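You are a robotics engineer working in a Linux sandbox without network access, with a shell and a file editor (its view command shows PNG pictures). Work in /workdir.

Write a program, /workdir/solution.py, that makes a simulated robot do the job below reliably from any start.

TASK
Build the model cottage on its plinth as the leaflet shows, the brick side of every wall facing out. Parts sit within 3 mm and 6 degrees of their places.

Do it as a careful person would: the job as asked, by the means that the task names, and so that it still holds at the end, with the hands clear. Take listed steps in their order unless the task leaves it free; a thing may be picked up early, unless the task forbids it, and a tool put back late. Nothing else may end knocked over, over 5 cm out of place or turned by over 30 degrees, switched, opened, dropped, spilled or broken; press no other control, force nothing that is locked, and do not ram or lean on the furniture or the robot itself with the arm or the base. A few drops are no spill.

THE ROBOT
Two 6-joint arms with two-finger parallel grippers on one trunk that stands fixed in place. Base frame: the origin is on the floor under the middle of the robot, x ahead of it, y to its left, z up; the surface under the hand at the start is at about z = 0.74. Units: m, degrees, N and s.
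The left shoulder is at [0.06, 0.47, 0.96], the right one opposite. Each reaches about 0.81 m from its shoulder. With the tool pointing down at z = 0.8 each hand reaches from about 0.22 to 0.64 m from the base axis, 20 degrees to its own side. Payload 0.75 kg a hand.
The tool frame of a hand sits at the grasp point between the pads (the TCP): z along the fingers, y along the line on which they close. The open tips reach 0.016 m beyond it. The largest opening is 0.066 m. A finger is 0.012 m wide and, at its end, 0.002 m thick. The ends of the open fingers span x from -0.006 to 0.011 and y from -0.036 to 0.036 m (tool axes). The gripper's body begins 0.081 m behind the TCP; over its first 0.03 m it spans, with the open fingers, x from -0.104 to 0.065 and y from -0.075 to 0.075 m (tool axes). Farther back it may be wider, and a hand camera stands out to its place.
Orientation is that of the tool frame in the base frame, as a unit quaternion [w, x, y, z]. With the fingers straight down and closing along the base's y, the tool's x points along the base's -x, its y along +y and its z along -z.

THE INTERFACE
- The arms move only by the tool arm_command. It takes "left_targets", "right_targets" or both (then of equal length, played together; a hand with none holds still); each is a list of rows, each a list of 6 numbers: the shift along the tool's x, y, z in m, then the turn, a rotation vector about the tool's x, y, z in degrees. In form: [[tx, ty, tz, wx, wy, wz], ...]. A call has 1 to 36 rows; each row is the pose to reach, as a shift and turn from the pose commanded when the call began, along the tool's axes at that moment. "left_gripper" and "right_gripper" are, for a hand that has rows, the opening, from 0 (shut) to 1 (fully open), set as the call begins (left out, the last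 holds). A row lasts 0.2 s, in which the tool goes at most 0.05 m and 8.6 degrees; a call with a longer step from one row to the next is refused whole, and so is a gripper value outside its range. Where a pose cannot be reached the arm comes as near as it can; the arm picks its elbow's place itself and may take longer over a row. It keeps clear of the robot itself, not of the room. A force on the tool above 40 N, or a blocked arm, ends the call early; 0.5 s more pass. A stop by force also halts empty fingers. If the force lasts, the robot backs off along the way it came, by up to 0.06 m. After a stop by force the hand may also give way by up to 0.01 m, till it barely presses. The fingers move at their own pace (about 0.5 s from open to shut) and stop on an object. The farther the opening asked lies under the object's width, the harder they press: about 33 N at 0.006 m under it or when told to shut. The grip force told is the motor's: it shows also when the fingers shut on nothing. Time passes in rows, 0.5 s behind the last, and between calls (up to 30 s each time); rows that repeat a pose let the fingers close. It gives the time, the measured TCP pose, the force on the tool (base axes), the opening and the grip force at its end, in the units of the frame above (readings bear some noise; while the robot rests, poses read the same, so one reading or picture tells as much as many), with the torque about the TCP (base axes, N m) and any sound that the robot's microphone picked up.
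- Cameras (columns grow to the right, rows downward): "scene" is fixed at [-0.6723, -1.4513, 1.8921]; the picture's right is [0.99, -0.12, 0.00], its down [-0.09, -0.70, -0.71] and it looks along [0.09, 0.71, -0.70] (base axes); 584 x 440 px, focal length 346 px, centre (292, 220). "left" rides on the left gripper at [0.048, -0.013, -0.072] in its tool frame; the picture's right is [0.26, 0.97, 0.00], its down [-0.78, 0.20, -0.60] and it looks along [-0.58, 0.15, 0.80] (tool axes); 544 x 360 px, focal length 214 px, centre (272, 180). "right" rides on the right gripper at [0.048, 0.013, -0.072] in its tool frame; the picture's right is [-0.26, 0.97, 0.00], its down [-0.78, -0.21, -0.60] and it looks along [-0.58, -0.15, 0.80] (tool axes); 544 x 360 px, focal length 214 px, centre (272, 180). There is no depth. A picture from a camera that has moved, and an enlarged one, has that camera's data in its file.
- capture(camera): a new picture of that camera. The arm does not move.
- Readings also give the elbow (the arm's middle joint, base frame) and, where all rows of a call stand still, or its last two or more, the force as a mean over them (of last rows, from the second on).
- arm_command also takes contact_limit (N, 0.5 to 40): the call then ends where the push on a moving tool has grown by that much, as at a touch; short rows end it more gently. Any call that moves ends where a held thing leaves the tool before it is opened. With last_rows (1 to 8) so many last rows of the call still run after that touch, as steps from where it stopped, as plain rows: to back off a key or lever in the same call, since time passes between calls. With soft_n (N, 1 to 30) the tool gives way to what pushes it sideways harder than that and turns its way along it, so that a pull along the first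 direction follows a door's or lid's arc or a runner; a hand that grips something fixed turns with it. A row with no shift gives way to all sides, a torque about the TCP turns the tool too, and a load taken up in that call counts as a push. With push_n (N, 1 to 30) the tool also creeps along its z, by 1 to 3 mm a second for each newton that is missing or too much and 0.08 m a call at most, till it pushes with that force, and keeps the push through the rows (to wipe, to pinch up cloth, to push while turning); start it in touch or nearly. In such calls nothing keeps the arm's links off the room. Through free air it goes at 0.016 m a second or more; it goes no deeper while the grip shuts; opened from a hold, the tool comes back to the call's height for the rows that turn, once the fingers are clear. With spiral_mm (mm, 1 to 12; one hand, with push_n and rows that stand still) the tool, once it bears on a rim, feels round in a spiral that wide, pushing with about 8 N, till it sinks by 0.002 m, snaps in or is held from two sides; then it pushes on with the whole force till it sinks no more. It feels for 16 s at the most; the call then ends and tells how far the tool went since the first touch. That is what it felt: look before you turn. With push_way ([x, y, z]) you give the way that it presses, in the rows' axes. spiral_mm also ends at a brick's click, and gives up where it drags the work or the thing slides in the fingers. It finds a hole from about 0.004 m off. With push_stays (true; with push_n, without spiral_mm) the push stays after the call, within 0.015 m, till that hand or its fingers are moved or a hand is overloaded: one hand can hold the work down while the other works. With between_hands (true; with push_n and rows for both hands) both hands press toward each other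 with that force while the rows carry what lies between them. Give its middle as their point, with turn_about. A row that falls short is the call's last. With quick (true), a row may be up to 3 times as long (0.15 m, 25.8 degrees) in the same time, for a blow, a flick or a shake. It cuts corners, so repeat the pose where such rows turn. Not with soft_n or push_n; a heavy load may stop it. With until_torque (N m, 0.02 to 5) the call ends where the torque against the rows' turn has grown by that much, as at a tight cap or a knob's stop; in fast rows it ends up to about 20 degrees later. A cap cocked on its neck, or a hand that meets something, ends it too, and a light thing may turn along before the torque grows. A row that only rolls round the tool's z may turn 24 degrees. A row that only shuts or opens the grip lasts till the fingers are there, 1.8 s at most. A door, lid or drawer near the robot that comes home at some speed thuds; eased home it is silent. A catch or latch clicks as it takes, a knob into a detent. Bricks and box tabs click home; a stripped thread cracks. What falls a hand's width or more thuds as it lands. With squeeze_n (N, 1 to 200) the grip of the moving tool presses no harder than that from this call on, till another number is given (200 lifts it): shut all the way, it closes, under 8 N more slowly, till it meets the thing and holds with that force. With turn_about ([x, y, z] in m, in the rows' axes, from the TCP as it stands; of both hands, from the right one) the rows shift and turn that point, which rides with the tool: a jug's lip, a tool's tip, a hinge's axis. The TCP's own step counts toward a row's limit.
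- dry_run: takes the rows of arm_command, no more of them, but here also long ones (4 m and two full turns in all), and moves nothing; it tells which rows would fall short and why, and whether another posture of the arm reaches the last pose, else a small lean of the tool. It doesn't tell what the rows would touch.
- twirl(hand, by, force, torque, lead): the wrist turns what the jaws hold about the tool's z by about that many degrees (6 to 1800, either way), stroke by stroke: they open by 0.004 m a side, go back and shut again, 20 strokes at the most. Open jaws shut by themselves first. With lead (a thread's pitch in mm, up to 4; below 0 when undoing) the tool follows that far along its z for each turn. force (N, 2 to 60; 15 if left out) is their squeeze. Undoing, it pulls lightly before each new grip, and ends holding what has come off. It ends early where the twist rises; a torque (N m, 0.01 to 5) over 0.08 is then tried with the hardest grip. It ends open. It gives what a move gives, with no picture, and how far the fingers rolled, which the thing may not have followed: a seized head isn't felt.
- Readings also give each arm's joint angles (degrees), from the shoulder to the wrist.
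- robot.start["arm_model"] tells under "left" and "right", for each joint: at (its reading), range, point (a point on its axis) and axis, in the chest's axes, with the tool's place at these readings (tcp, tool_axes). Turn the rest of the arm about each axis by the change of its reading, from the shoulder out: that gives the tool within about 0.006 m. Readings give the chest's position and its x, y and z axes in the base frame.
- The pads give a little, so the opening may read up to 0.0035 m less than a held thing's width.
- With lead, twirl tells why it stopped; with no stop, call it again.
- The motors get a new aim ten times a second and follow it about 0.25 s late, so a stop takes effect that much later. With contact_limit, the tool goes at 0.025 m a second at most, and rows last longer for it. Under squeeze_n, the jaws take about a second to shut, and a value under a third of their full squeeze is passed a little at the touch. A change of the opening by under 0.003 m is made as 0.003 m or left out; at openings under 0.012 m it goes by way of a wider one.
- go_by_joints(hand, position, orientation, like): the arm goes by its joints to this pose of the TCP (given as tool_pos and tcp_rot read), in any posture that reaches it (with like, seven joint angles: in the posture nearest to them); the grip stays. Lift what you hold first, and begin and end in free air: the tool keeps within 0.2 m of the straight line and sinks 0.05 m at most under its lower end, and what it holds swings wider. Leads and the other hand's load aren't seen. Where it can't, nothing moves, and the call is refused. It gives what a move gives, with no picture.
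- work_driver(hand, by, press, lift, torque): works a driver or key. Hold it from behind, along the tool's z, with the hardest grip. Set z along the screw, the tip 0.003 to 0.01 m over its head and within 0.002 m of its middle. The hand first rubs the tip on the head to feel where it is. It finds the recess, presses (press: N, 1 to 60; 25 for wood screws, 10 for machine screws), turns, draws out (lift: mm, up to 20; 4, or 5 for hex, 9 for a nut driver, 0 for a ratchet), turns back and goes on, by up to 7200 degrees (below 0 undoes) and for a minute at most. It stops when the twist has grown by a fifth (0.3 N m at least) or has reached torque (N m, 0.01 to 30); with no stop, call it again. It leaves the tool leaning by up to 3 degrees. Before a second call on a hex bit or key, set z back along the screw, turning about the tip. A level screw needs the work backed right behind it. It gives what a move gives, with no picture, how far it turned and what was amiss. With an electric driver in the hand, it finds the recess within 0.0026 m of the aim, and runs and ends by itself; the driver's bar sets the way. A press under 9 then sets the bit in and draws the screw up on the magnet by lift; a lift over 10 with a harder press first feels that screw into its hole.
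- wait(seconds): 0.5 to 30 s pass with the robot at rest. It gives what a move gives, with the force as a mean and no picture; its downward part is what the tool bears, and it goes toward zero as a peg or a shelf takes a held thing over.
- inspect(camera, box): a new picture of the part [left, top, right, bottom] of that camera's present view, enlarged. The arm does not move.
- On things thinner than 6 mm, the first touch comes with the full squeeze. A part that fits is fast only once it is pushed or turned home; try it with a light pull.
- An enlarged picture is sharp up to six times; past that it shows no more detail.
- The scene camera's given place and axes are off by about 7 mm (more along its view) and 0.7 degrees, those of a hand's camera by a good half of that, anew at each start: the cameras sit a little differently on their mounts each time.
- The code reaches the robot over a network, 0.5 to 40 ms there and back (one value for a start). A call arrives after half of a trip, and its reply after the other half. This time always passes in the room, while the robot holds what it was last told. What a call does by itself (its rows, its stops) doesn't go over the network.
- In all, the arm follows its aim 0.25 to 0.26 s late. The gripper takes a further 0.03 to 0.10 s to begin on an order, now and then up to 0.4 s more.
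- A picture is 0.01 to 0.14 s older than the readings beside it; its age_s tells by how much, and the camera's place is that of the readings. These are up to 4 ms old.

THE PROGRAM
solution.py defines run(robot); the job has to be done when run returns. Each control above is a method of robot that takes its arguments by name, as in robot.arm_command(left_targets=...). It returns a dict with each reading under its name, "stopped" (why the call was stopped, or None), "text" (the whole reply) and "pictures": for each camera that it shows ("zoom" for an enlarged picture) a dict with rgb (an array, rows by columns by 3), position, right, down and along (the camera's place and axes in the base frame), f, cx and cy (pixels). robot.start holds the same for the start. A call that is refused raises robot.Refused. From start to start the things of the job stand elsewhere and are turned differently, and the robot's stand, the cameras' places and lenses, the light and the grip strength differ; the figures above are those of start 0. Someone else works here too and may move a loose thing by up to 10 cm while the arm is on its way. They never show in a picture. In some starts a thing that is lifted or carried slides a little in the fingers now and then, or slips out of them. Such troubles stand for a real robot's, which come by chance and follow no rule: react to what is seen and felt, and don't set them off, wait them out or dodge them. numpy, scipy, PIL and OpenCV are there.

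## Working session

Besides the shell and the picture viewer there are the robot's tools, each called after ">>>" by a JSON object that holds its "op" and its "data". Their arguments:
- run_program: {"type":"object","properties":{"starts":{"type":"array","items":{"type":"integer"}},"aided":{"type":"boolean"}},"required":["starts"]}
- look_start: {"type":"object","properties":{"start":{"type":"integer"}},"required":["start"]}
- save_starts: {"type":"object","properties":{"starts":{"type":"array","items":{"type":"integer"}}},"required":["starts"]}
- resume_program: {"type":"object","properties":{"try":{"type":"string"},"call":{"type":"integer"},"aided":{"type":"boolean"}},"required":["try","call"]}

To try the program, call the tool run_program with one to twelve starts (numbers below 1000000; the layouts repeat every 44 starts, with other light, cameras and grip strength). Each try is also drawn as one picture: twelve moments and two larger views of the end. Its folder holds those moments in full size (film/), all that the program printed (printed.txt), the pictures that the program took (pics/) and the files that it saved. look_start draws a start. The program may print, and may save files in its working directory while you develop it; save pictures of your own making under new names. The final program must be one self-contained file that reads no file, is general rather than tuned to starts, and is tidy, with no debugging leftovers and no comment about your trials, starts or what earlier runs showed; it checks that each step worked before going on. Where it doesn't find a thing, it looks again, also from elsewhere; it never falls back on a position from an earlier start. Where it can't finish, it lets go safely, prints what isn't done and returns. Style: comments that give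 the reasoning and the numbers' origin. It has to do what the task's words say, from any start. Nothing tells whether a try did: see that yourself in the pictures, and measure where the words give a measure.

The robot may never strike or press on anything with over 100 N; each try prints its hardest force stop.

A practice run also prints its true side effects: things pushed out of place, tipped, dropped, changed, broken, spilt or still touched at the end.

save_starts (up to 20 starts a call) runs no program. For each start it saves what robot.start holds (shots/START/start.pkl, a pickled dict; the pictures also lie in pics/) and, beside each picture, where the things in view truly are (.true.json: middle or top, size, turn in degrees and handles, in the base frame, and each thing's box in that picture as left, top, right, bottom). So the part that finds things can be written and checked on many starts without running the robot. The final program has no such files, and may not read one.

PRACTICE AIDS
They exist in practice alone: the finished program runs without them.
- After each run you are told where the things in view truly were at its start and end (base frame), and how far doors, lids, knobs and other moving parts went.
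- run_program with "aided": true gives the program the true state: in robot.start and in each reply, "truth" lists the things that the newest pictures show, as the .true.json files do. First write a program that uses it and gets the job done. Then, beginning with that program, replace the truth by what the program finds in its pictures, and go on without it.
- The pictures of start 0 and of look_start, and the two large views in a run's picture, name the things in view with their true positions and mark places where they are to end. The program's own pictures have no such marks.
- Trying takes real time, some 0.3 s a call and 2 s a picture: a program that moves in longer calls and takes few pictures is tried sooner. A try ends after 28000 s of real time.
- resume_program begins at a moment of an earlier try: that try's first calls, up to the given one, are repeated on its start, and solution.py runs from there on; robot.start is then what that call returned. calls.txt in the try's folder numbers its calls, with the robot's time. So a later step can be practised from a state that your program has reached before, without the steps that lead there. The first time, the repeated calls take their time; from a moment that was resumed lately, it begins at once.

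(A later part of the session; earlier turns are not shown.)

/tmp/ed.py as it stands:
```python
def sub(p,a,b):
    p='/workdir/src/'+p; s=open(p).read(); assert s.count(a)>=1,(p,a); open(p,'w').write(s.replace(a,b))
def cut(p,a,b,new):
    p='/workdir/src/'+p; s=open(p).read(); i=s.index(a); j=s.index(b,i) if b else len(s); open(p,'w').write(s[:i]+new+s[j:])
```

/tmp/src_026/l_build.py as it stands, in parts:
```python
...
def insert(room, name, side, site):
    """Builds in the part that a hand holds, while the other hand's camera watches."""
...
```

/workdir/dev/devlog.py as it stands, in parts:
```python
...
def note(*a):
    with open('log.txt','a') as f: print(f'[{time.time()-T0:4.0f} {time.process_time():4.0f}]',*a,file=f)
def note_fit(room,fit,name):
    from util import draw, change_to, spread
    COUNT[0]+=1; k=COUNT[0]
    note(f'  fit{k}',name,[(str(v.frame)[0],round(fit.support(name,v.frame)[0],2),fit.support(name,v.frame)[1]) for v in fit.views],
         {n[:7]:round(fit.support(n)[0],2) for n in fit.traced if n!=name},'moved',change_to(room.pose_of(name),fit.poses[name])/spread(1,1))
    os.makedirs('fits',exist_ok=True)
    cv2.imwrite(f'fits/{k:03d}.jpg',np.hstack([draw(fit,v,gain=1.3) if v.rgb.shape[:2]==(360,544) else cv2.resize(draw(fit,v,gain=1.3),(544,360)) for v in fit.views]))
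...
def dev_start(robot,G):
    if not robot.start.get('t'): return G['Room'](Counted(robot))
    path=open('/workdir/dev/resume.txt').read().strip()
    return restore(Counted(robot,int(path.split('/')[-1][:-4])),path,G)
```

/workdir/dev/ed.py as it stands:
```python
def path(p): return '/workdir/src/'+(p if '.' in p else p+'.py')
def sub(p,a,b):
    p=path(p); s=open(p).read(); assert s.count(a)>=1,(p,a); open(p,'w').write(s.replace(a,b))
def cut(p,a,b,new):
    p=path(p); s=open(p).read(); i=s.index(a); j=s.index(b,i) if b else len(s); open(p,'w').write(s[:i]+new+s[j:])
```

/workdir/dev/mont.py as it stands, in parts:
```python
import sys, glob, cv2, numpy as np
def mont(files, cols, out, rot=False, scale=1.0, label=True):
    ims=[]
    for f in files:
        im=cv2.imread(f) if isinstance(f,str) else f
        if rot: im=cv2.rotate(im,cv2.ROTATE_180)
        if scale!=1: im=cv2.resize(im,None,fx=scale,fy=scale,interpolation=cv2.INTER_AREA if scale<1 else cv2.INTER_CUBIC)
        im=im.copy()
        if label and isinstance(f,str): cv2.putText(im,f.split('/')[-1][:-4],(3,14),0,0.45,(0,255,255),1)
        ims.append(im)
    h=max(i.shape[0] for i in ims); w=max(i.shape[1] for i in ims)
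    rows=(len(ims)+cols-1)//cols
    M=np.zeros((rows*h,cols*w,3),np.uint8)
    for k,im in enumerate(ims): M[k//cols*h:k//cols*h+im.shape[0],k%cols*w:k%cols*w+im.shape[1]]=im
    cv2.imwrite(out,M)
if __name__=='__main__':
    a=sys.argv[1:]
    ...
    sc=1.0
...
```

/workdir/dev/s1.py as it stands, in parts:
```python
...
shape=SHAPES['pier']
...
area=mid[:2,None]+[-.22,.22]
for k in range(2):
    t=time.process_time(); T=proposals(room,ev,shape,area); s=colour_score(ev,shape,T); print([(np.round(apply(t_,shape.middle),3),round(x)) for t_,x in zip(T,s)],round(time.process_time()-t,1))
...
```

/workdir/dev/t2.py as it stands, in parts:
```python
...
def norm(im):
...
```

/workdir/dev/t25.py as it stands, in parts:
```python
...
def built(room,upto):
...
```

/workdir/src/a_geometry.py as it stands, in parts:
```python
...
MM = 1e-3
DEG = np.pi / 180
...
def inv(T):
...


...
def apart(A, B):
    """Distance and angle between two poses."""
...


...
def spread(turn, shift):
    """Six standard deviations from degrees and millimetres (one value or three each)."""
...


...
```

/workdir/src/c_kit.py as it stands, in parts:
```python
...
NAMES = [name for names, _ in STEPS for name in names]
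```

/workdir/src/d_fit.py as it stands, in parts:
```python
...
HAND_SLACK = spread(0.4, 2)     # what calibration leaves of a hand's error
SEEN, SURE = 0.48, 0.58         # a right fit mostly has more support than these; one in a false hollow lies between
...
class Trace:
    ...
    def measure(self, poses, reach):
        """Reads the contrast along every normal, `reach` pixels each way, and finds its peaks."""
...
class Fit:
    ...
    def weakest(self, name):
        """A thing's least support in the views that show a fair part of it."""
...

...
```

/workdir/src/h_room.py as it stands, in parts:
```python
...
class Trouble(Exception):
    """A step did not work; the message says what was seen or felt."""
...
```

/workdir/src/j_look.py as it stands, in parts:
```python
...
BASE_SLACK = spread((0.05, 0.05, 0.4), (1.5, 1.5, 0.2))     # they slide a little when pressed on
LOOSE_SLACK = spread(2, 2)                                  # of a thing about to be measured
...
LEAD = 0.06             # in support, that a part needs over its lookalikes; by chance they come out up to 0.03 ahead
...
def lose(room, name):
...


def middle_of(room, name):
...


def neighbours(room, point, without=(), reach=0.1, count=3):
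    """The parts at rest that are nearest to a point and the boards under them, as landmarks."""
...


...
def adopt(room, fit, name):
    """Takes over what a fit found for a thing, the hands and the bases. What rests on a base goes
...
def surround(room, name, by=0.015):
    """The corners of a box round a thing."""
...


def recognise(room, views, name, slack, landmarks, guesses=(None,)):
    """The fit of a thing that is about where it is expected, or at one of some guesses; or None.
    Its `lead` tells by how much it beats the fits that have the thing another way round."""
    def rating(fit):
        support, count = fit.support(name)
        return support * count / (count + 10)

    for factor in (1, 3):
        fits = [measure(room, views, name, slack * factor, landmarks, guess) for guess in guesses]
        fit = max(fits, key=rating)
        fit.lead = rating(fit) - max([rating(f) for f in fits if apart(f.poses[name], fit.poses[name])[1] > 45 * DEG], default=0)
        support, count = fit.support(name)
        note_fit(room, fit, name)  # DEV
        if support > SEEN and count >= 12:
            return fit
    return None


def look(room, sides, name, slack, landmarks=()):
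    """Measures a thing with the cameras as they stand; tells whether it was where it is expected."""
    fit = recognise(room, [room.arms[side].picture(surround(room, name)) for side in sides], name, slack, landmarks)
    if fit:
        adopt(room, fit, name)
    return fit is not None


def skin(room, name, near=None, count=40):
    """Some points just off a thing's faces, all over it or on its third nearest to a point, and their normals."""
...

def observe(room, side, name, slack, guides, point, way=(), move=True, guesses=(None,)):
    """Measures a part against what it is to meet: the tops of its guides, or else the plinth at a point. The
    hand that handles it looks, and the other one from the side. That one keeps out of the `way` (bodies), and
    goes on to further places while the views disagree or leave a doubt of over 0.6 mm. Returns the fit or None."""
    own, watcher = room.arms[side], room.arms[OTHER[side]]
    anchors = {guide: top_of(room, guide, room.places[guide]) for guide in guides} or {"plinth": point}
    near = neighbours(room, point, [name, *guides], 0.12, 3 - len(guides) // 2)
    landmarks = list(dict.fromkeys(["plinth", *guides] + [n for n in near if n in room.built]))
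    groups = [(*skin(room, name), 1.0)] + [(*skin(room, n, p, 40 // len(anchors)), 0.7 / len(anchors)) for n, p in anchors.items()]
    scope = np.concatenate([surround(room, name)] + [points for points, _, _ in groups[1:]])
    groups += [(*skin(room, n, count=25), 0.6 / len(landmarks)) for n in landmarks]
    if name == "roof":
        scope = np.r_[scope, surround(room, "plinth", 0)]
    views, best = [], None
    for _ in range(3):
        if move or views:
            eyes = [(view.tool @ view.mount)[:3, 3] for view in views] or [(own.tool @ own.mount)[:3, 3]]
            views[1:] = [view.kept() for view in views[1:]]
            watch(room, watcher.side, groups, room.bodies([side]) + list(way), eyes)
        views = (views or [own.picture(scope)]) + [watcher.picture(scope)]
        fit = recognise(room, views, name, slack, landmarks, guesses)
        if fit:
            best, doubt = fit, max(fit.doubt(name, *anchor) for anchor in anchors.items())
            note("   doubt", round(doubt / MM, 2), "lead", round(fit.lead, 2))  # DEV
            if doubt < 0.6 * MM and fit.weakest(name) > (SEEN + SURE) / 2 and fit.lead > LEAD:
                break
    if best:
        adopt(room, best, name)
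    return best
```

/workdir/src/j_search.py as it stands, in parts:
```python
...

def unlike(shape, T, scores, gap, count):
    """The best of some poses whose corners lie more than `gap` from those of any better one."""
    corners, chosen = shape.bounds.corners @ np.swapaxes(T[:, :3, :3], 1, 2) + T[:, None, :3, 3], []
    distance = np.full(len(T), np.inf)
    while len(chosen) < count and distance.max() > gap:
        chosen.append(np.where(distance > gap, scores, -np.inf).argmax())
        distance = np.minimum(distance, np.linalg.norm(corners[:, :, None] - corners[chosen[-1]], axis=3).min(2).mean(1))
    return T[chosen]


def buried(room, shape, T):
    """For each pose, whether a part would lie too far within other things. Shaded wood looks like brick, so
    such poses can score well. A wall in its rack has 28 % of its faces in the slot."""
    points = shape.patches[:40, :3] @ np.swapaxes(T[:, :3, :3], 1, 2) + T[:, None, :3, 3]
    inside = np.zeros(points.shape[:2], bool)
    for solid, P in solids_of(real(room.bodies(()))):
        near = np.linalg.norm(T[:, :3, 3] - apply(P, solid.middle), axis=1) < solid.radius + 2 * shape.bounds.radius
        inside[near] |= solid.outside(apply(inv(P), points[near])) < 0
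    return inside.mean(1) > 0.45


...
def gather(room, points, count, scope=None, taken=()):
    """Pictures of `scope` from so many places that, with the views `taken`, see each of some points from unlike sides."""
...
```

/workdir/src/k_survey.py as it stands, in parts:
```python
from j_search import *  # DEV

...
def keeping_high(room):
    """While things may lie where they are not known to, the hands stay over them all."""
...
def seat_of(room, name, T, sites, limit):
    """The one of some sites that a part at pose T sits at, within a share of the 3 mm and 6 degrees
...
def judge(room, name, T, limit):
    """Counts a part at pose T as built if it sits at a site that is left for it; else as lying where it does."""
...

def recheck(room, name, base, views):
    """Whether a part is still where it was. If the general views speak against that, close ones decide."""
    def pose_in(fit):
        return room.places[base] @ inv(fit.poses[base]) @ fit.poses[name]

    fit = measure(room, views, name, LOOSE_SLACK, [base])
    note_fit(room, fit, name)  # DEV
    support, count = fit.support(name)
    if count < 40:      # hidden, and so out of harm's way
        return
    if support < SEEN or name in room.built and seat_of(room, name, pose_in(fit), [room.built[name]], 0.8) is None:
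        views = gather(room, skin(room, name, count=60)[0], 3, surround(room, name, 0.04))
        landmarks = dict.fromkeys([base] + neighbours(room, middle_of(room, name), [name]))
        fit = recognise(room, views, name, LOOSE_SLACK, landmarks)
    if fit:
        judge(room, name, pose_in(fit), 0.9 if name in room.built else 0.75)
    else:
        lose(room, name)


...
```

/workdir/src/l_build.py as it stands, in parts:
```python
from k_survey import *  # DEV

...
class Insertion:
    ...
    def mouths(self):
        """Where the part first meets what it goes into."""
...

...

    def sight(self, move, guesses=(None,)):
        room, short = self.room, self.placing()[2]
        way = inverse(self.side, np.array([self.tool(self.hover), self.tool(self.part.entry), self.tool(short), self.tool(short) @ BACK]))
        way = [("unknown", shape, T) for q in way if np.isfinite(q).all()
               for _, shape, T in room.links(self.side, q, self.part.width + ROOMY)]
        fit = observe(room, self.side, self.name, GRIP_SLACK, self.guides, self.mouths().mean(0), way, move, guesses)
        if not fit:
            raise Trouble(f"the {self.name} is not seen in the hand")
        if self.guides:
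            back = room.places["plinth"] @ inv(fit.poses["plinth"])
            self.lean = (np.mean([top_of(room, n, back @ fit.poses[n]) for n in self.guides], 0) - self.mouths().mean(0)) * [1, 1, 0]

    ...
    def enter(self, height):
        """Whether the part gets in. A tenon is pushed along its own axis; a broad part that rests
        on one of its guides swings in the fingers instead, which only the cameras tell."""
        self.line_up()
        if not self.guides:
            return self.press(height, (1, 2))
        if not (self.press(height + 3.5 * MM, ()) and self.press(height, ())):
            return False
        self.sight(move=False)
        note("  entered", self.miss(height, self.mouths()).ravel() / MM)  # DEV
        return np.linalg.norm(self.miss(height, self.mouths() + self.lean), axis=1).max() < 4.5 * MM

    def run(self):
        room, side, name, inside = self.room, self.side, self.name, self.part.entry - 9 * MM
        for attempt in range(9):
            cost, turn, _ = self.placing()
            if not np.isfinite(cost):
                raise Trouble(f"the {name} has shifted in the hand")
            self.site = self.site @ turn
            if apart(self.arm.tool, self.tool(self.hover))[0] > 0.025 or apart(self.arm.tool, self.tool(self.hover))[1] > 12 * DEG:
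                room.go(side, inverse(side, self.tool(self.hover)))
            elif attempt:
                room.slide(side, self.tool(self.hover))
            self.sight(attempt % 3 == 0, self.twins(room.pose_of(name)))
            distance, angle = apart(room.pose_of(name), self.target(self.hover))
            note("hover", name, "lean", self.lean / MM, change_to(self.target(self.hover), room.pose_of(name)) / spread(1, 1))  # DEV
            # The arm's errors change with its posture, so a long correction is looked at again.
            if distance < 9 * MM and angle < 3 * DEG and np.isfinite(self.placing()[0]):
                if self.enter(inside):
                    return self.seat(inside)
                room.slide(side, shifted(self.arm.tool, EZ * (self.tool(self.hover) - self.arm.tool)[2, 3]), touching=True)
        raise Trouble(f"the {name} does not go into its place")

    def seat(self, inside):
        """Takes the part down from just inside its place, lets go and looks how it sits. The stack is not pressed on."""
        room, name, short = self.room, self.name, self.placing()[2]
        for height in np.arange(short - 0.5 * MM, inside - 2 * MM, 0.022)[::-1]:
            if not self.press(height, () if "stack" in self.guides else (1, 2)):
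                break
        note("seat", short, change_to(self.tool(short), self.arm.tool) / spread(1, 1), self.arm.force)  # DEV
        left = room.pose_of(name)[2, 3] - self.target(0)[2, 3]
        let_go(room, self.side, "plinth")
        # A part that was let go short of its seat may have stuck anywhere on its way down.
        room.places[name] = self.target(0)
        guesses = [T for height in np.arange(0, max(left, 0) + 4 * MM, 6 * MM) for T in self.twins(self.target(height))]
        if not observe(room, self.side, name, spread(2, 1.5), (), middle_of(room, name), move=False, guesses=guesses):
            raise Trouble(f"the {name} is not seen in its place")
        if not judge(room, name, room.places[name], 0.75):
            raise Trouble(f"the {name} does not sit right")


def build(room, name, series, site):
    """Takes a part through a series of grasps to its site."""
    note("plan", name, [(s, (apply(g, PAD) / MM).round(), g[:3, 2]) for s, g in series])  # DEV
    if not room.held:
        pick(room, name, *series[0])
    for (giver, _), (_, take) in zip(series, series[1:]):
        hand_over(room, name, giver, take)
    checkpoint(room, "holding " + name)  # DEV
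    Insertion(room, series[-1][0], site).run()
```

```bash
cd /workdir; cat > /tmp/e.py <<'E'
import sys; sys.path.insert(0,'/workdir/dev')
from ed import *
cut('j_search','def unlike(','def buried','''def unlike(shape, T, scores, gap, count):
    """The best of some poses that put a part's middle or its bulk farther than `gap` from those of any better one."""
    R = T[:, :3, :3]
    bulk = R * np.ptp(shape.corners, axis=0) / 2 @ np.swapaxes(R, 1, 2)
    marks, distance, chosen = np.c_[R @ shape.middle + T[:, :3, 3], bulk.reshape(-1, 9)], np.full(len(T), np.inf), []
    while len(chosen) < count and distance.max() > gap:
        chosen.append(np.where(distance > gap, scores, -np.inf).argmax())
        distance = np.minimum(distance, np.linalg.norm(marks - marks[chosen[-1]], axis=1))
    return T[chosen]


''')
E
python /tmp/e.py; cd dev; sed -i 's/range(2):/range(5):/' s1.py; OMP_NUM_THREADS=1 python  s1.py | head -8; cd ..; for s in 2 7 9 33; do echo == $s; grep -E "checkpoint|TROUBLE" runs/028_start$s/log.txt | awk '{printf "%s ", $0; if (NR%3==0) print ""}' | sed 's/checkpoint//g'; echo; tail -1 runs/028_start$s/log.txt | cut -c1-60; done
```

```text
true [0.0, 0.0, -0.0, 8.0, 18.0, 0.0] phantom [2.0, -0.0, 0.0, 0.0, 2.0, 0.0]
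[0.41 0.2  0.77]
[(array([0.57, 0.18, 0.78]), 45), (array([0.58, 0.18, 0.79]), 37), (array([0.58, 0.18, 0.79]), 28), (array([0.58, 0.18, 0.8 ]), 28)] 3.3
[(array([0.58, 0.18, 0.79]), 49), (array([0.57, 0.18, 0.79]), 36), (array([0.58, 0.18, 0.8 ]), 33), (array([0.58, 0.18, 0.79]), 28)] 3.3
[(array([0.58, 0.18, 0.79]), 51), (array([0.57, 0.18, 0.8 ]), 28), (array([0.57, 0.17, 0.81]), 25), (array([0.57, 0.18, 0.79]), 25)] 3.4
[(array([0.58, 0.18, 0.79]), 52), (array([0.57, 0.18, 0.79]), 32), (array([0.57, 0.18, 0.79]), 30), (array([0.57, 0.16, 0.81]), 26)] 3.4
[(array([0.57, 0.18, 0.78]), 46), (array([0.57, 0.17, 0.81]), 32), (array([0.57, 0.18, 0.79]), 31), (array([0.57, 0.18, 0.79]), 28)] 3.4
{'plinth': 229, 'pier': 196, 'doorway wall': 206, 'weathered wall': 235, 'gable': 216, 'door': 194, 'stack': 297, 'lamp post': 144, 'pot': 112, 'roof': 546, 'leaflet': 0, 'wall board': 520, 'roof board': 400}
== 2
[ 799  152]  105 before door [ 822  153]  112 holding door [ 852  155]  129 before stack 
[ 870  156]  136 holding stack [ 907  160]  151 before pier 1 [ 955  164]  168 holding pier 3 
[1099  208]  191 before pier 1 [1136  211]  198 holding pier 1 [1267  237]  217 before pier 2 
[1297  238]  224 holding pier 2 [1484  279]  237 before pier 4 [1516  281]  244 holding pier 4 
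[1622  310]  256 before first gable [1645  311]  263 holding first gable [1747  325]  286 before second gable 
[1764  325]  293 holding second gable [1884  340]  317 before doorway wall [1913  344]  324 holding doorway wall 
[2163  396]  363 before weathered wall [2190  399]  370 holding weathered wall [2443  435]  417 before roof 
[2466  436]  426 holding roof [2529  443]  445 before lamp post [2562  447]  453 holding lamp post 
[2609  452]  469 before pot [2642  455]  478 holding pot 
[2798  492] judge pot True [0.24 0.86 0.1  0.3  0.04 0.49]
== 7
[ 852  166]  111 before door [ 874  167]  118 holding door [ 916  174]  130 before stack 
[ 930  175]  137 holding stack [ 958  178]  149 before pier 1 [1022  186]  170 holding pier 2 
[1117  208]  187 before pier 1 [1148  210]  194 holding pier 1 [1293  243]  211 before pier 3 
[1349  245]  228 holding pier 3 [1615  309]  246 before pier 4 [1642  310]  253 holding pier 4 
[1739  342]  265 before first gable [1775  343]  272 holding first gable [1896  362]  298 before second gable 
[1915  363]  305 holding second gable [2057  381]  334 before doorway wall [2082  386]  341 holding doorway wall 
[2228  413]  364 before weathered wall [2246  416]  371 holding weathered wall [2366  434]  395 before roof 
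[2384  435]  402 holding roof [2484  448]  427 before lamp post [2510  453]  434 holding lamp post 
[2562  460]  448 before pot [2578  463]  455 holding pot 
[2743  506] judge pot True [ 1.12  0.79  0.08 -0.26 -0.03  0
== 9
[ 934  202]  112 before door [ 965  203]  121 holding door [1017  207]  139 before stack 
[1035  209]  146 holding stack [1074  212]  162 before pier 1 [1139  217]  180 holding pier 3 
[1408  294]  202 before pier 1 [1451  297]  212 holding pier 2 [1616  340]  229 before pier 1 
[1645  341]  236 holding pier 1 [1838  393]  250 before pier 4 [1875  395]  257 holding pier 4 
[1990  427]  271 before first gable [2018  428]  278 holding first gable [2328  501]  319 before second gable 
[2351  502]  327 holding second gable [2599  546]  356 before doorway wall [2623  550]  363 holding doorway wall 
[2842  593]  387 before weathered wall [2864  596]  394 holding weathered wall [3059  626]  443 before roof 
[3081  626]  450 holding roof [3180  643]  470 before lamp post [3203  647]  477 holding lamp post 
[3248  655]  489 before pot [3268  658]  496 holding pot 
[3547  727] judge pot True [ 0.35  0.94  0.02 -0.37  0.17  0
== 33
[1638  385]  174 before door [1660  387]  181 holding door [1686  388]  193 before stack 
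[1702  390]  200 holding stack [1741  393]  212 before pier 1 [1795  397]  232 holding pier 2 
[2031  462]  251 before pier 1 [2063  464]  258 holding pier 4 [2165  491]  271 before pier 1 
[2235  496]  288 holding pier 3 [2363  534]  303 before pier 1 [2396  535]  311 holding pier 1 
[2530  569]  332 before first gable [2562  570]  339 holding first gable [2656  584]  362 before second gable 
[2701  586]  380 holding second gable [3071  661]  451 before doorway wall [3101  666]  458 holding doorway wall 
[3353  729]  486 before weathered wall [3373  732]  493 holding weathered wall [3946  924]  543 before roof 
[3983  924]  550 holding roof [4042  931]  566 before lamp post [4064  933]  573 holding lamp post 
[4149  956]  590 before pot [4165  958]  597 holding pot 
[4337 1004] judge pot True [ 0.    0.72  0.12 -0.27 -0.34  0
```

```bash
cd /workdir; grep -E "likeliest|sight|board|leaflet" runs/028_start33/log.txt | cut -c1-170 | sed -n 17,60p; awk '/holding second gable/,/before roof/' runs/028_start33/log.txt | cut -c1-230
```

```text
[ 178   36] wall board 0.62 [0.46 0.23 0.74]
[ 234   44] roof board 0.68 [ 0.49 -0.32  0.74]
[ 286   54]   fit1 leaflet [('1', 0.75, 117), ('1', 0.87, 131), ('1', 0.82, 84)] {'plinth': 0.71, 'wall bo': 0.86, 'roof bo': 0.85} moved [ -0.2   -0.21  -0.67 -14.63   3
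[ 439   87]   likeliest pier 1 [0.43 0.15 0.77] 821 ['0.69/118', '0.63/31', '0.58/50', '0.54/17']
[ 513   98]   likeliest pier 1 [0.43 0.15 0.77] 454 ['0.58/61', '0.51/40', '0.51/35', '0.45/14']
[ 598  120]   likeliest pier 2 [0.5  0.11 0.76] 1007 ['0.60/124', '0.51/60', '0.51/26', '0.50/3']
[ 667  130]   likeliest pier 2 [0.5  0.11 0.76] 577 ['0.66/73', '0.56/26', '0.54/18', '0.54/-7']
[ 713  147]   likeliest pier 3 [0.63 0.15 0.76] 428 ['0.65/4', '0.56/-14', '0.61/-35', '0.54/-44']
[ 791  157]   likeliest pier 3 [0.63 0.15 0.76] 604 ['0.64/22', '0.52/-5', '0.55/-52', '0.52/-51']
[ 828  171]   likeliest pier 4 [0.42 0.33 0.75] 56 ['0.64/-2', '0.59/-3', '0.55/-5', '0.63/-10']
[ 857  181]   likeliest pier 4 [0.45 0.36 0.75] 128 ['0.33/-10']
[ 884  197]   likeliest pier 4 [0.42 0.36 0.75] 92 ['0.47/-12', '0.48/-12', '0.46/-15', '0.47/-23']
[ 978  234]   likeliest pier 4 [0.49 0.26 0.75] 65 ['0.64/-1', '0.61/-7', '0.74/-13', '0.73/-27']
[1006  251]   likeliest pier 4 [0.49 0.24 0.75] 73 ['0.58/1', '0.93/-21', '0.71/-29', '0.72/-31']
[1047  254]   likeliest pier 4 [0.49 0.24 0.75] 67 ['0.89/1', '0.87/1', '0.88/1', '0.88/-0']
[1093  261]   likeliest pier 4 [0.49 0.3  0.75] 104 ['0.84/-0', '0.85/-2', '0.79/-1', '0.88/-10']
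[1132  275]   likeliest pier 4 [0.35 0.24 0.75] 0 ['0.00/13']
[1304  310]   likeliest pier 4 [ 0.66 -0.3   0.89] 36 ['0.56/14', '0.53/16', '0.51/15', '0.54/13']
[1342  313]   likeliest pier 4 [ 0.7  -0.3   0.85] 506 ['0.07/-99']
[1372  324]   likeliest pier 4 [ 0.69 -0.32  0.88] 43 ['0.65/15', '0.59/15', '0.58/16', '0.49/16']
[1405  326]   likeliest pier 4 [ 0.75 -0.32  0.85] 441 ['0.14/-77']
[1433  338]   likeliest pier 4 [ 0.74 -0.32  0.85] 57 ['0.61/13', '0.57/16', '0.56/15', '0.54/15']
[1457  340]   likeliest pier 4 [ 0.74 -0.3   0.85] 462 ['0.08/-98']
[1576  376]   likeliest pier 4 [0.3  0.15 0.76] 919 ['0.67/0', '0.64/-42', '0.52/-59', '0.50/-59']
[1637  385]   likeliest pier 4 [0.3  0.15 0.76] 491 ['0.67/29', '0.60/3', '0.52/-1', '0.50/-6']
[2701  586] checkpoint 380 holding second gable
[2727  589]   fit55 second gable [('r', 0.74, 40), ('l', 0.64, 126)] {'plinth': 0.66, 'pier 2': 0.59, 'pier 3': 0.63, 'stack': 0.63, 'door': 0.81} moved [ 0.03  1.25 -0.24  1.47 -0.85 -4.51]
[2727  589]    doubt 0.67 lead 0.63
[2741  592]   fit56 second gable [('r', 0.74, 41), ('1', 0.71, 16), ('l', 0.65, 132)] {'plinth': 0.65, 'pier 2': 0.61, 'pier 3': 0.59, 'stack': 0.59, 'door': 0.78} moved [ 0.41  1.78 -0.37  1.25 -0.69 -5.16]
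[2741  592]    doubt 0.59 lead 0.64
[2741  592] hover second gable lean [ 0.09 -0.3  -0.  ] [ 0.14  2.35 -0.1  -3.71 -2.04 -9.26]
[2750  594]   fit57 second gable [('r', 0.74, 44), ('l', 0.65, 125)] {'plinth': 0.63, 'pier 2': 0.65, 'pier 3': 0.55, 'stack': 0.63, 'door': 0.73} moved [-0.01 -0.14  0.16  0.18  0.72  0.4 ]
[2750  594]    doubt 0.84 lead 0.63
[2762  598]   fit58 second gable [('r', 0.71, 43), ('1', 0.6, 125), ('l', 0.62, 132)] {'plinth': 0.63, 'pier 2': 0.63, 'pier 3': 0.56, 'stack': 0.62, 'door': 0.74} moved [ 0.04 -0.4  -0.2   0.7   0.3   1.27]
[2762  598]    doubt 0.64 lead 0.6
[2790  610]   fit59 second gable [('r', 0.64, 42), ('1', 0.54, 124), ('1', 0.59, 130), ('l', 0.65, 112)] {'plinth': 0.63, 'pier 2': 0.61, 'pier 3': 0.58, 'stack': 0.61, 'door': 0.74} moved [-0.17 -0.53  0.22  0.44  0.43  2.77]
[2790  610]    doubt 0.51 lead 0.58
[2790  610] hover second gable lean [-0.02 -0.32 -0.  ] [-0.49 -0.14  0.06 -1.42 -1.9   0.84]
[2803  610]   line up [ 0.22 -1.2  -0.28  0.24 -0.86 -0.22]
[2806  610]   line up [-1.05 -0.56 -2.43 -1.05 -0.62 -2.07]
[2810  610]   line up [-0.25 -1.58 -1.31 -0.24 -1.35 -1.22]
[2813  610]   line up [-0.56 -0.27 -0.96 -0.56 -0.4  -0.68]
[2815  610]   press None 66 [-0.07  0.1  -0.06  0.09 -0.53 -2.2 ] [0.7 1.3 1.8]
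[2817  610]   press None 63 [-0.15  0.06 -0.07  0.12 -0.72 -1.46] [0.3 0.9 1.7]
[2822  611]   fit60 second gable [('r', 0.73, 39), ('l', 0.75, 84)] {'plinth': 0.68, 'pier 2': 0.69, 'pier 3': 0.65, 'stack': 0.64, 'door': 0.0} moved [-0.3   0.65  0.1  -1.05 -0.49 -2.62]
[2822  611]    doubt 0.81 lead 0.69
[2850  620]   fit61 second gable [('r', 0.75, 41), ('1', 0.72, 82), ('l', 0.58, 111)] {'plinth': 0.66, 'pier 2': 0.62, 'pier 3': 0.6, 'stack': 0.61, 'door': 0.72} moved [ 0.05  0.76 -0.02 -1.02 -0.2  -3.24]
[2850  620]    doubt 0.44 lead 0.63
[2850  620]   entered [-1.48 -0.39 -5.62 -1.47 -0.35 -4.26]
[2867  622]   fit62 second gable [('r', 0.7, 43), ('l', 0.66, 118)] {'plinth': 0.63, 'pier 2': 0.61, 'pier 3': 0.6, 'stack': 0.62, 'door': 0.72} moved [ 0.3  -0.71 -0.03  0.93  0.68  1.52]
[2867  622]    doubt 0.79 lead 0.63
[2894  630]   fit63 second gable [('r', 0.75, 44), ('1', 0.0, 0), ('l', 0.57, 123)] {'plinth': 0.68, 'pier 2': 0.68, 'pier 3': 0.66, 'stack': 0.63, 'door': 0.0} moved [-0.85 -1.16  0.46  0.04  0.5   2.42]
[2894  630]    doubt 0.86 lead 0.58
[2944  642]   fit64 second gable [('r', 0.7, 45), ('1', 0.62, 118), ('1', 0.51, 127), ('l', 0.5, 82)] {'plinth': 0.68, 'pier 2': 0.62, 'pier 3': 0.63, 'stack': 0.61, 'door': 0.72} moved [-0.25 -0.43  0.11  0.48  0.44  2.24]
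[2944  642]    doubt 0.49 lead 0.55
[2944  642] hover second gable lean [-0.04 -0.36  0.  ] [-0.13 -0.3  -0.04 -1.38  0.22  1.1 ]
[2956  642]   line up [ 0.01  0.75 -1.32  0.01  0.67 -1.28]
[2959  642]   line up [-0.27 -0.65 -0.91 -0.27 -0.85 -0.79]
[2961  642]   line up [-0.26 -0.71 -1.1  -0.26 -0.74 -1.17]
[2963  642]   press None 66 [-0.36  0.16  0.08  0.08 -0.32 -1.  ] [-2.5 -2.9  1.6]
[2965  642]   press None 63 [-0.25  0.26  0.36 -0.31  0.29 -1.78] [0.2 0.5 0.8]
[2968  644]   fit65 second gable [('r', 0.75, 41), ('l', 0.68, 50)] {'plinth': 0.79, 'pier 2': 0.68, 'pier 3': 0.67, 'stack': 0.65, 'door': 0.69} moved [ 0.18  0.59  0.01 -0.14 -0.15 -2.17]
[2968  644]    doubt 1.11 lead 0.64
[2986  647]   fit66 second gable [('r', 0.75, 40), ('1', 0.6, 49), ('l', 0.63, 106)] {'plinth': 0.75, 'pier 2': 0.65, 'pier 3': 0.66, 'stack': 0.66, 'door': 0.7} moved [ 0.35  0.18 -0.18 -0.07  0.3  -2.41]
[2986  647]    doubt 0.39 lead 0.61
[2986  647]   entered [-1.16  0.08 -5.14 -1.16 -0.03 -4.37]
[3006  649]   fit67 second gable [('r', 0.74, 43), ('l', 0.64, 121)] {'plinth': 0.63, 'pier 2': 0.65, 'pier 3': 0.57, 'stack': 0.63, 'door': 0.81} moved [ 0.   -0.29 -0.01  0.58  0.06  1.2 ]
[3006  649]    doubt 0.77 lead 0.63
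[3022  655]   fit68 second gable [('r', 0.72, 48), ('1', 0.62, 121), ('l', 0.55, 103)] {'plinth': 0.64, 'pier 2': 0.64, 'pier 3': 0.61, 'stack': 0.62, 'door': 0.8} moved [-0.48  0.01  0.57 -0.17 -0.01  0.6 ]
[3022  655]    doubt 0.56 lead 0.59
[3022  655] hover second gable lean [-0.3  -0.39 -0.  ] [-0.74  0.39  0.71 -2.63 -1.46 -0.55]
[3027  655]   line up [ 0.99  1.24 -0.22  0.98  0.73 -0.27]
[3028  655]   line up [-0.06  0.49 -1.05 -0.05  0.64 -0.75]
[3029  655]   press None 66 [ 0.19  0.11 -0.14  0.5   0.1  -0.89] [0.5 0.6 1.8]
[3031  655]   press None 63 [ 0.02  0.07 -0.14 -0.27 -0.65 -1.48] [0.2 0.1 1.6]
[3033  656]   fit69 second gable [('r', 0.74, 44), ('l', 0.66, 83)] {'plinth': 0.7, 'pier 2': 0.69, 'pier 3': 0.64, 'stack': 0.67, 'door': 0.0} moved [ 0.13 -0.17 -0.35 -0.51  0.5   0.65]
[3033  656]    doubt 0.75 lead 0.63
[3048  659]   fit70 second gable [('r', 0.68, 42), ('1', 0.58, 86), ('l', 0.6, 117)] {'plinth': 0.66, 'pier 2': 0.69, 'pier 3': 0.55, 'stack': 0.62, 'door': 0.77} moved [ 0.04 -0.19 -0.3  -0.41 -0.08  0.12]
[3048  659]    doubt 0.46 lead 0.58
[3048  659]   entered [-1.65 -0.55 -2.09 -1.63 -0.05 -2.29]
[3054  659]   press 1 43 [-0.19 -0.22 -0.17 -0.77 -0.74 -1.32] [0.3 0.5 1.1]
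[3058  659]   press 1 21 [-0.18 -0.02  0.24 -0.8  -0.39 -1.2 ] [-0.9  0.2  1.1]
[3062  659]   press 1 0 [ 0.32 -0.23  0.13  0.98  1.7   1.09] [-1.7 -4.   0.7]
[3062  659] seat 0.0 [ 0.32 -0.23  0.13  0.98  1.7   0.59] [-1.7 -4.   0.7]
[3071  661]   fit71 second gable [('r', 0.78, 46), ('l', 0.64, 65)] {'plinth': 0.7, 'stack': 0.64, 'pier 3': 0.62, 'pier 2': 0.76} moved [-0.35  0.4   0.1  -0.65  0.99  0.38]
[3071  661]    doubt 0.39 lead 0.64
[3071  661] judge second gable True [-0.35  0.4   0.1  -0.74 -0.6   0.38]
[3071  661] checkpoint 451 before doorway wall
[3078  666] plan doorway wall [('left', array([24.,  0., 63.]), array([ 0.61,  0.  , -0.79]))]
[3091  666]   fit72 doorway wall [('l', 0.7, 74)] {'weather': 0.6, 'wall bo': 0.54} moved [ 0.16 -0.3  -0.04  0.46  0.7  -0.37]
[3095  666] close doorway wall [ 0.13  0.11 -0.05 -0.39  0.9  -0.45] [-1.2  1.8  2.2]
[3101  666] lifted doorway wall 0.0048 [ 0.8  0.1 -4.3]
[3101  666] checkpoint 458 holding doorway wall
[3135  674]   fit73 doorway wall [('l', 0.42, 73), ('r', 0.71, 250)] {'plinth': 0.78, 'pier 3': 0.66, 'pier 1': 0.75, 'door': 0.82, 'stack': 0.7} moved [ 0.22  0.46  0.09 -1.98 -3.53  0.83]
[3135  674]    doubt 0.66 lead 0.63
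[3164  684]   fit74 doorway wall [('l', 0.45, 72), ('1', 0.68, 250), ('r', 0.73, 250)] {'plinth': 0.8, 'pier 3': 0.69, 'pier 1': 0.76, 'door': 0.81, 'stack': 0.71} moved [ 0.23  0.69  0.4  -1.99 -3.98  0.43]
[3164  684]    doubt 0.44 lead 0.67
[3204  696]   fit75 doorway wall [('l', 0.44, 69), ('1', 0.67, 199), ('1', 0.72, 250), ('r', 0.7, 201)] {'plinth': 0.78, 'pier 3': 0.62, 'pier 1': 0.72, 'door': 0.8, 'stack': 0.66} moved [ 0.19  0.19  0.17 -2.28 -4.33  0.09]
[3204  696]    doubt 0.44 lead 0.67
[3204  696] hover doorway wall lean [ 0.22  0.65 -0.  ] [-0.29 -0.02 -0.16 -3.52 -6.7   2.49]
[3219  696]   line up [ 0.7   0.12 -0.24  0.47  0.12  0.08]
[3222  696]   line up [0.04 0.35 0.76 0.4  0.34 0.81]
[3225  696]   press None 66 [-0.21  0.03 -0.02 -0.89  0.23  0.01] [ 1.  -1.1  1.3]
[3226  696]   press None 63 [-0.17  0.05 -0.16 -0.94  0.07  1.49] [-7.1  6.2 -0.2]
[3238  702]   fit76 doorway wall [('l', 0.5, 69), ('r', 0.74, 250)] {'plinth': 0.8, 'pier 3': 0.65, 'pier 1': 0.66, 'door': 0.8, 'stack': 0.68} moved [-0.03  0.27 -0.01  0.26  1.24  0.63]
[3238  702]    doubt 0.56 lead 0.67
[3266  713]   fit77 doorway wall [('l', 0.48, 70), ('1', 0.71, 250), ('r', 0.72, 250)] {'plinth': 0.79, 'pier 3': 0.62, 'pier 1': 0.66, 'door': 0.8, 'stack': 0.68} moved [ 0.04 -0.07  0.25  1.29  0.63  0.09]
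[3266  713]    doubt 0.38 lead 0.68
[3309  727]   fit78 doorway wall [('l', 0.45, 71), ('1', 0.7, 250), ('1', 0.72, 250), ('r', 0.54, 194)] {'plinth': 0.79, 'pier 3': 0.63, 'pier 1': 0.68, 'door': 0.78, 'stack': 0.66} moved [0.   0.03 0.25 1.41 0.26 0.06]
[3309  727]    doubt 0.29 lead 0.64
[3309  727]   entered [0.32 0.21 1.86 0.44 0.2  1.28]
[3337  727]   press 1 43 [-0.17 -0.23 -0.11  0.38 -0.03  0.06] [ 1.5 -1.   2.1]
[3341  727]   press 1 21 [-0.22 -0.13 -0.33  0.18 -0.46  0.92] [ 1.4 -0.5  1.6]
[3345  727]   press 1 0 [-0.25 -0.07 -0.02 -0.36 -0.62  1.4 ] [ 1.3 -1.8  2.1]
[3345  727] seat 0.0 [-0.25 -0.07 -0.02 -0.36 -0.62  0.9 ] [ 1.3 -1.8  2.1]
[3353  729]   fit79 doorway wall [('l', 0.7, 57), ('r', 0.7, 139)] {'plinth': 0.74, 'door': 0.85, 'pier 1': 0.73, 'pier 3': 0.65} moved [ 0.44 -0.14 -0.05 -0.16 -0.67  0.53]
[3353  729]    doubt 0.52 lead 0.67
[3353  729] judge doorway wall True [ 0.44 -0.14  0.04 -0.72 -0.23  0.53]
[3353  729] checkpoint 486 before weathered wall
[3357  732] plan weathered wall [('left', array([48.,  0., 63.]), array([-0.79,  0.  , -0.61]))]
[3366  732]   fit80 weathered wall [('l', 0.68, 74)] {'wall bo': 0.5} moved [-0.41  0.    0.33 -0.52 -1.31 -0.34]
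[3369  732] close weathered wall [ 0.19 -0.04 -0.21 -1.34 -0.65  0.22] [ 5.  -6.6 -3.6]
[3373  732] lifted weathered wall 0.0048 [ 3.1 -3.7 -2.8]
[3373  732] checkpoint 493 holding weathered wall
[3401  736]   fit81 weathered wall [('l', 0.68, 63), ('r', 0.73, 112)] {'plinth': 0.58, 'pier 2': 0.62, 'pier 4': 0.77, 'stack': 0.61, 'first g': 0.79} moved [ 0.28 -0.58  0.34  0.7  -1.86 -1.03]
[3401  736]    doubt 0.78 lead 0.68
[3433  746]   fit82 weathered wall [('l', 0.53, 62), ('1', 0.72, 95), ('r', 0.63, 121)] {'plinth': 0.61, 'pier 2': 0.65, 'pier 4': 0.7, 'stack': 0.63, 'first g': 0.65} moved [-0.04  0.6  -0.05 -0.87 -3.13 -0.51]
[3433  746]    doubt 0.56 lead 0.62
[3433  746] hover weathered wall lean [-0.04  0.19 -0.  ] [-0.29  0.17 -0.54 -1.98 -2.95  0.82]
[3448  746]   line up [1.33 0.08 0.2  0.69 0.1  0.48]
[3451  746]   line up [ 0.57 -1.07 -0.62  0.61 -1.07 -0.97]
[3455  746]   line up [ 1.58 -0.36  0.53  1.48 -0.36  0.81]
[3459  746]   line up [-0.42 -0.39 -0.92 -0.36 -0.39 -0.76]
[3461  746]   press None 66 [ 0.07  0.2  -0.12 -1.02 -0.5  -1.53] [ 1.8 -1.5  2.1]
[3464  746]   press None 63 [ 0.16  0.25  0.05 -0.4   0.1  -2.94] [ 3.2 -1.9  0.8]
[3470  749]   fit83 weathered wall [('l', 0.65, 60), ('r', 0.71, 92)] {'plinth': 0.63, 'pier 2': 0.65, 'pier 4': 0.55, 'stack': 0.58, 'first g': 0.59} moved [ 0.11 -1.    0.4   1.49  0.98 -0.34]
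[3470  749]    doubt 0.95 lead 0.64
[3505  758]   fit84 weathered wall [('l', 0.57, 61), ('1', 0.61, 88), ('r', 0.8, 69)] {'plinth': 0.74, 'pier 2': 0.65, 'pier 4': 0.66, 'stack': 0.58, 'first g': 0.74} moved [ 0.52 -1.01  0.41  1.11  1.3  -3.66]
[3505  758]    doubt 0.46 lead 0.64
[3505  758]   entered [ 0.4   1.22 -8.2  -0.04  1.22 -6.6 ]
[3536  760]   fit85 weathered wall [('l', 0.68, 64), ('r', 0.73, 89)] {'plinth': 0.68, 'pier 2': 0.67, 'pier 4': 0.68, 'stack': 0.56, 'first g': 0.89} moved [-0.23 -0.2   0.01 -0.67 -0.43  2.76]
[3536  760]    doubt 0.8 lead 0.67
[3555  764]   fit86 weathered wall [('l', 0.66, 65), ('1', 0.71, 76), ('r', 0.71, 110)] {'plinth': 0.7, 'pier 2': 0.61, 'pier 4': 0.7, 'stack': 0.59, 'first g': 0.81} moved [ 0.03 -0.02  0.07 -0.64 -0.23  2.76]
[3555  764]    doubt 0.53 lead 0.67
[3555  764] hover weathered wall lean [-0.05  0.34 -0.  ] [-0.43  0.12 -0.01 -2.36 -1.05  5.33]
[3560  764]   line up [-1.23  0.66 -3.27 -0.31  0.63 -2.51]
[3564  764]   line up [-1.35  0.53 -1.72 -1.05  0.52 -1.7 ]
[3568  764]   line up [-1.3   0.71  1.07 -0.78  0.69  1.05]
[3571  764]   line up [-0.24 -0.91  0.44 -0.21 -0.91  0.54]
[3574  764]   press None 66 [ 0.16  0.21 -0.11  0.63  0.23 -1.54] [-1.4  0.5  0.7]
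[3579  764]   press None 63 [-0.05  0.12  0.1   0.7   0.13 -0.65] [10.6 -5.  -1.8]
[3582  766]   fit87 weathered wall [('l', 0.64, 61), ('r', 0.73, 99)] {'plinth': 0.51, 'pier 2': 0.6, 'pier 4': 0.71, 'stack': 0.58, 'first g': 0.75} moved [ 0.11 -0.01  0.09  0.53  0.32  0.55]
[3582  766]    doubt 0.75 lead 0.66
[3619  776]   fit88 weathered wall [('l', 0.6, 60), ('1', 0.75, 100), ('r', 0.55, 90)] {'plinth': 0.64, 'pier 2': 0.62, 'pier 4': 0.67, 'stack': 0.62, 'first g': 0.71} moved [-0.11  0.15  0.01  0.08 -0.45  1.06]
[3619  776]    doubt 0.4 lead 0.62
[3619  776]   entered [ 0.21  0.21  0.14 -0.34  0.23 -0.33]
[3633  776]   press 1 48 [-0.12  0.31  0.05  0.96 -0.96  0.54] [ 1.  -0.3  0.4]
[3633  776] seat 0.048 [-0.12  0.31  0.05  0.96 -0.96  0.04] [ 1.  -0.3  0.4]
[3725  820]   fit89 weathered wall [('l', 0.55, 62), ('r', 0.76, 93)] {'plinth': 0.71, 'pier 4': 0.63, 'pier 2': 0.61, 'stack': 0.63} moved [ 0.21 -0.    0.48  0.93 -1.02  2.73]
[3725  820]    doubt 0.62 lead 0.63
[3834  866]   fit90 weathered wall [('l', 0.47, 42), ('1', 0.69, 59), ('r', 0.88, 30)] {'plinth': 0.74, 'pier 4': 0.65, 'pier 2': 0.63, 'stack': 0.59} moved [-0.18 -0.87  0.08  0.79  1.63 -0.29]
[3834  866]    doubt 0.95 lead 0.63
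[3946  924]   fit91 weathered wall [('l', 0.46, 43), ('1', 0.65, 59), ('1', 0.88, 30), ('r', 0.88, 24)] {'plinth': 0.77, 'pier 4': 0.66, 'pier 2': 0.62, 'stack': 0.6} moved [-0.2  -1.29  0.09  1.38  0.44  0.03]
[3946  924]    doubt 0.46 lead 0.65
[3946  924] judge weathered wall True [-0.2  -1.29  0.14  1.11  0.89  0.03]
[3946  924] checkpoint 543 before roof
```

```bash
cd /workdir; cat > /tmp/e.py <<'E'
import sys; sys.path.insert(0,'/workdir/dev')
from ed import *
cut('j_look','def recognise(','def look(','''def recognise(room, views, name, slack, landmarks, guesses=(None,)):
    """The fit of a thing that is about where it is expected, or at one of some guesses; or None.
    Its `rivals` are the poses of the unlike fits that it does not clearly beat."""
    def rating(fit):
        support, count = fit.support(name)
        return support * count / (count + 10)

    for factor in (1, 3):
        fits = [measure(room, views, name, slack * factor, landmarks, guess) for guess in guesses]
        fit = max(fits, key=rating)
        fit.rivals = [f.poses[name] for f in fits if rating(f) > rating(fit) - LEAD
                      and np.greater(apart(f.poses[name], fit.poses[name]), (4 * MM, 45 * DEG)).any()]
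        support, count = fit.support(name)
        note_fit(room, fit, name)  # DEV
        if support > SEEN and count >= 12:
            return fit
    return None


''')
sub('j_look','''            note("   doubt", round(doubt / MM, 2), "lead", round(fit.lead, 2))  # DEV
            if doubt < 0.6 * MM and fit.weakest(name) > (SEEN + SURE) / 2 and fit.lead > LEAD:
                break
''','''            note("   doubt", round(doubt / MM, 2), "rivals", len(fit.rivals))  # DEV
            if doubt < limit and fit.weakest(name) > (SEEN + SURE) / 2 and not fit.rivals:
                break
            guesses = [fit.poses[name], *fit.rivals] if len(guesses) > 1 else guesses
''')
sub('j_look','way=(), move=True, guesses=(None,)):','way=(), move=True, guesses=(None,), limit=0.6 * MM):')
sub('j_look','leave a doubt of over 0.6 mm. Returns','leave a doubt over `limit`. Returns')
sub('l_build','def sight(self, move, guesses=(None,)):','def sight(self, move, guesses=(None,), limit=0.6 * MM):')
sub('l_build','way, move, guesses)','way, move, guesses, limit)')
cut('l_build','        self.sight(move=False)','    def run(','''        self.sight(move=False, limit=1.2 * MM)
        miss = self.miss(height, self.mouths() + self.lean)
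        note("  entered", miss.ravel() / MM)  # DEV
        return max(np.abs(miss[:, :2]).max(), miss[:, 2].max(), np.ptp(miss[:, 2])) < 4.5 * MM

''')
cut('l_build','        if not observe(room, self.side, name, spread(2, 1.5)','def build(','''        if not observe(room, self.side, name, spread(2, 1.5), (), middle_of(room, name), (), False, guesses, 0.9 * MM):
            raise Trouble(f"the {name} is not seen in its place")
        if not (judge(room, name, room.places[name], 0.75) or look_closely(room, name, "plinth", 0.85)):
            raise Trouble(f"the {name} does not sit right")


''')
cut('k_survey','def recheck(','ZZZ' and None,'''def pose_in(room, fit, name, base):
    return room.places[base] @ inv(fit.poses[base]) @ fit.poses[name]


def look_closely(room, name, base, limit):
    """Judges a part, or gives it up as lost, by close pictures from three sides; tells whether it is built in."""
    views = gather(room, skin(room, name, count=60)[0], 3, surround(room, name, 0.025))
    fit = recognise(room, views, name, LOOSE_SLACK, dict.fromkeys([base] + neighbours(room, middle_of(room, name), [name])))
    if not fit:
        lose(room, name)
    return fit is not None and judge(room, name, pose_in(room, fit, name, base), limit)


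def recheck(room, name, base, views):
    """Whether a part is still where it was. If the general views speak against that, close ones decide."""
    fit = measure(room, views, name, LOOSE_SLACK, [base])
    note_fit(room, fit, name)  # DEV
    (support, count), T = fit.support(name), pose_in(room, fit, name, base)
    if count < 40:      # hidden, and so out of harm's way
        return
    if support < SEEN or name in room.built and seat_of(room, name, T, [room.built[name]], 0.8) is None:
        look_closely(room, name, base, 0.9 if name in room.built else 0.75)
    elif name not in room.built:
        judge(room, name, T, 0.75)


def review(room, bases):
    """Looks whether the parts on and round some bases are still where they were."""
    with keeping_high(room):
        for base in bases:
            names = [name for name in NAMES if name in room.places and base == room.bases.get(name, min(
                BASES, key=lambda b: np.linalg.norm(middle_of(room, b) - middle_of(room, name))))]
            views = gather(room, np.concatenate([skin(room, name, count=20)[0] for name in (base, *names)]), 4,
                           np.concatenate([surround(room, name) for name in (base, *names)]))
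            fit = recognise(room, views, base, BASE_SLACK, [name for name in names if name in room.bases])
            if not fit:
                raise Trouble(f"the {base} is not where it was")
            adopt(room, fit, base)
            for view in views:
                view.tool, view.slack = fit.poses[view.frame], HAND_SLACK / 3
            # A roof that sits right shows that all under it does, and keeps it so.
            for name in names[::-1]:
                covered = "roof" in room.built and name in room.built and NAMES.index(name) < NAMES.index("roof")
                if not covered and name not in room.doubtful:
                    recheck(room, name, base, views)
''')
E
python /tmp/e.py; grep -n "\.lead" src/*.py; grep -n "^    def run" -B3 src/l_build.py
```

```text
159-        note("  entered", miss.ravel() / MM)  # DEV
160-        return max(np.abs(miss[:, :2]).max(), miss[:, 2].max(), np.ptp(miss[:, 2])) < 4.5 * MM
161-
162:    def run(self):
```

```bash
cd /workdir; cat dev/t22.py dev/world.py; ls shots | tr '\n' ' '
```

```text
from mock import *
from i_plan import *
from j_look import put

for i in map(int,sys.argv[1:]):
    room=mock_room(i); room.bases={n:"wall board" for n in room.places if n in NAMES and "pier" not in n}; line=f'{i:2d} '; t0=time.time()
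    for names,sites in STEPS:
        names=[n for n in names if n in room.places]; sites=list(sites)[:len(names)]
        while names:
            T=room.places['plinth']@sites[0]
            try: n,series=plan(room,names,sites)
            except TypeError:
                n=names[0]; G=PARTS[kind_of(n)].grasps[0]
                line+=f"{n[:4]}:FAIL({pick_costs(room,n).min():.0f},{min(place_costs(room,n,T,s,G)[0].min() for s in SIDES):.0f}) "
            else:
                side,g=series[-1]; c,turn,sh=(x[0] for x in place_costs(room,n,T,side,g[None])); T=T@turn; tilt=np.arccos(-(T@g)[2,2].clip(-1,1))/DEG
                line+=f"{n[:2]}:{''.join(s[0] for s,_ in series).upper()}{tilt:.0f}{'^%d'%(sh*1e3) if sh else ''}{'/%.0f'%c if c>2.5 else ''} "
            room.places[n]=T; names.remove(n); sites.pop(0)
    print(line,f'{time.time()-t0:.0f}s',flush=True)
"""true poses of the things from the saved starts (development only)"""
from util import *
from h_room import *
import truth
NAMES={'cottage plinth':'plinth','doorway wall':'doorway wall','weathered wall':'weathered wall','model door':'door','chimney stack':'stack','model lamp post':'lamp post','slate roof':'roof','chimney pot':'pot','wall parts board':'wall board','roof parts board':'roof board','corner pier':'pier','gable wall':'gable'}
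def true_pose(kind,t):
    R=rot(EZ*t['yaw']*DEG); sh=SHAPES[kind]
    if t['tilt']>3: R=R@rot(EY*t['tilt']*DEG)
    return pose(np.array(t['centre'])-R@sh.middle,R)
def true_places(i):
    P={};S={}
    for n,ts in truth.things(i%44).items():
        if n not in NAMES: continue
        k=NAMES[n]
        for j,t in enumerate(sorted(ts,key=lambda t:t['centre'][0])):
            name=k if k not in('pier','gable') else f'pier {j+1}' if k=='pier' else ('first gable','second gable')[j]
            P[name]=true_pose(k,t); S[name]=SHAPES[k]
    for n,xy,z in (('pot',(.099,-.013),.008),('lamp post',(-.021,-.085),.026)):
        if n not in P: P[n]=P['roof board']@pose([*xy,z]); S[n]=SHAPES[n]
    m=(P['wall board'][:3,3]+P['roof board'][:3,3])/2
    m[2]=TABLE; P['outskirts']=pose(m); S['outskirts']=OUTSKIRTS; P['leaflet']=pose(m)@upright(.198,0,0,-90*DEG); S['leaflet']=SHAPES['leaflet']
    return P,S
def wire(o,bodies,gain=.7,col=(0,255,0)):
    V=View(o,'c',np.eye(4),np.eye(4),None); im=(255*(o['rgb'][:,:,::-1]/255.)**gain).astype(np.uint8).copy()
    for n,sh,T in bodies:
        for s in sh.solids:
            on=np.abs(s.corners@s.planes[:,:3].T+s.planes[:,3])<1e-6; px,d=V.project(o['cam'],apply(T,s.corners))
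            for a,b in zip(*np.nonzero(np.triu(on@on.T.astype(int)>=2,1))):
                if min(d[a],d[b])>.02: cv2.line(im,tuple((px[a]*16).astype(int)),tuple((px[b]*16).astype(int)),col,1,cv2.LINE_AA,4)
    return cv2.rotate(im,cv2.ROTATE_180)
0 1 10 11 12 13 14 15 16 17 18 19 2 20 21 22 23 24 25 26 27 28 29 3 30 31 32 33 34 35 36 37 38 39 4 40 41 42 43 44 45 5 6 7 8 9 
```

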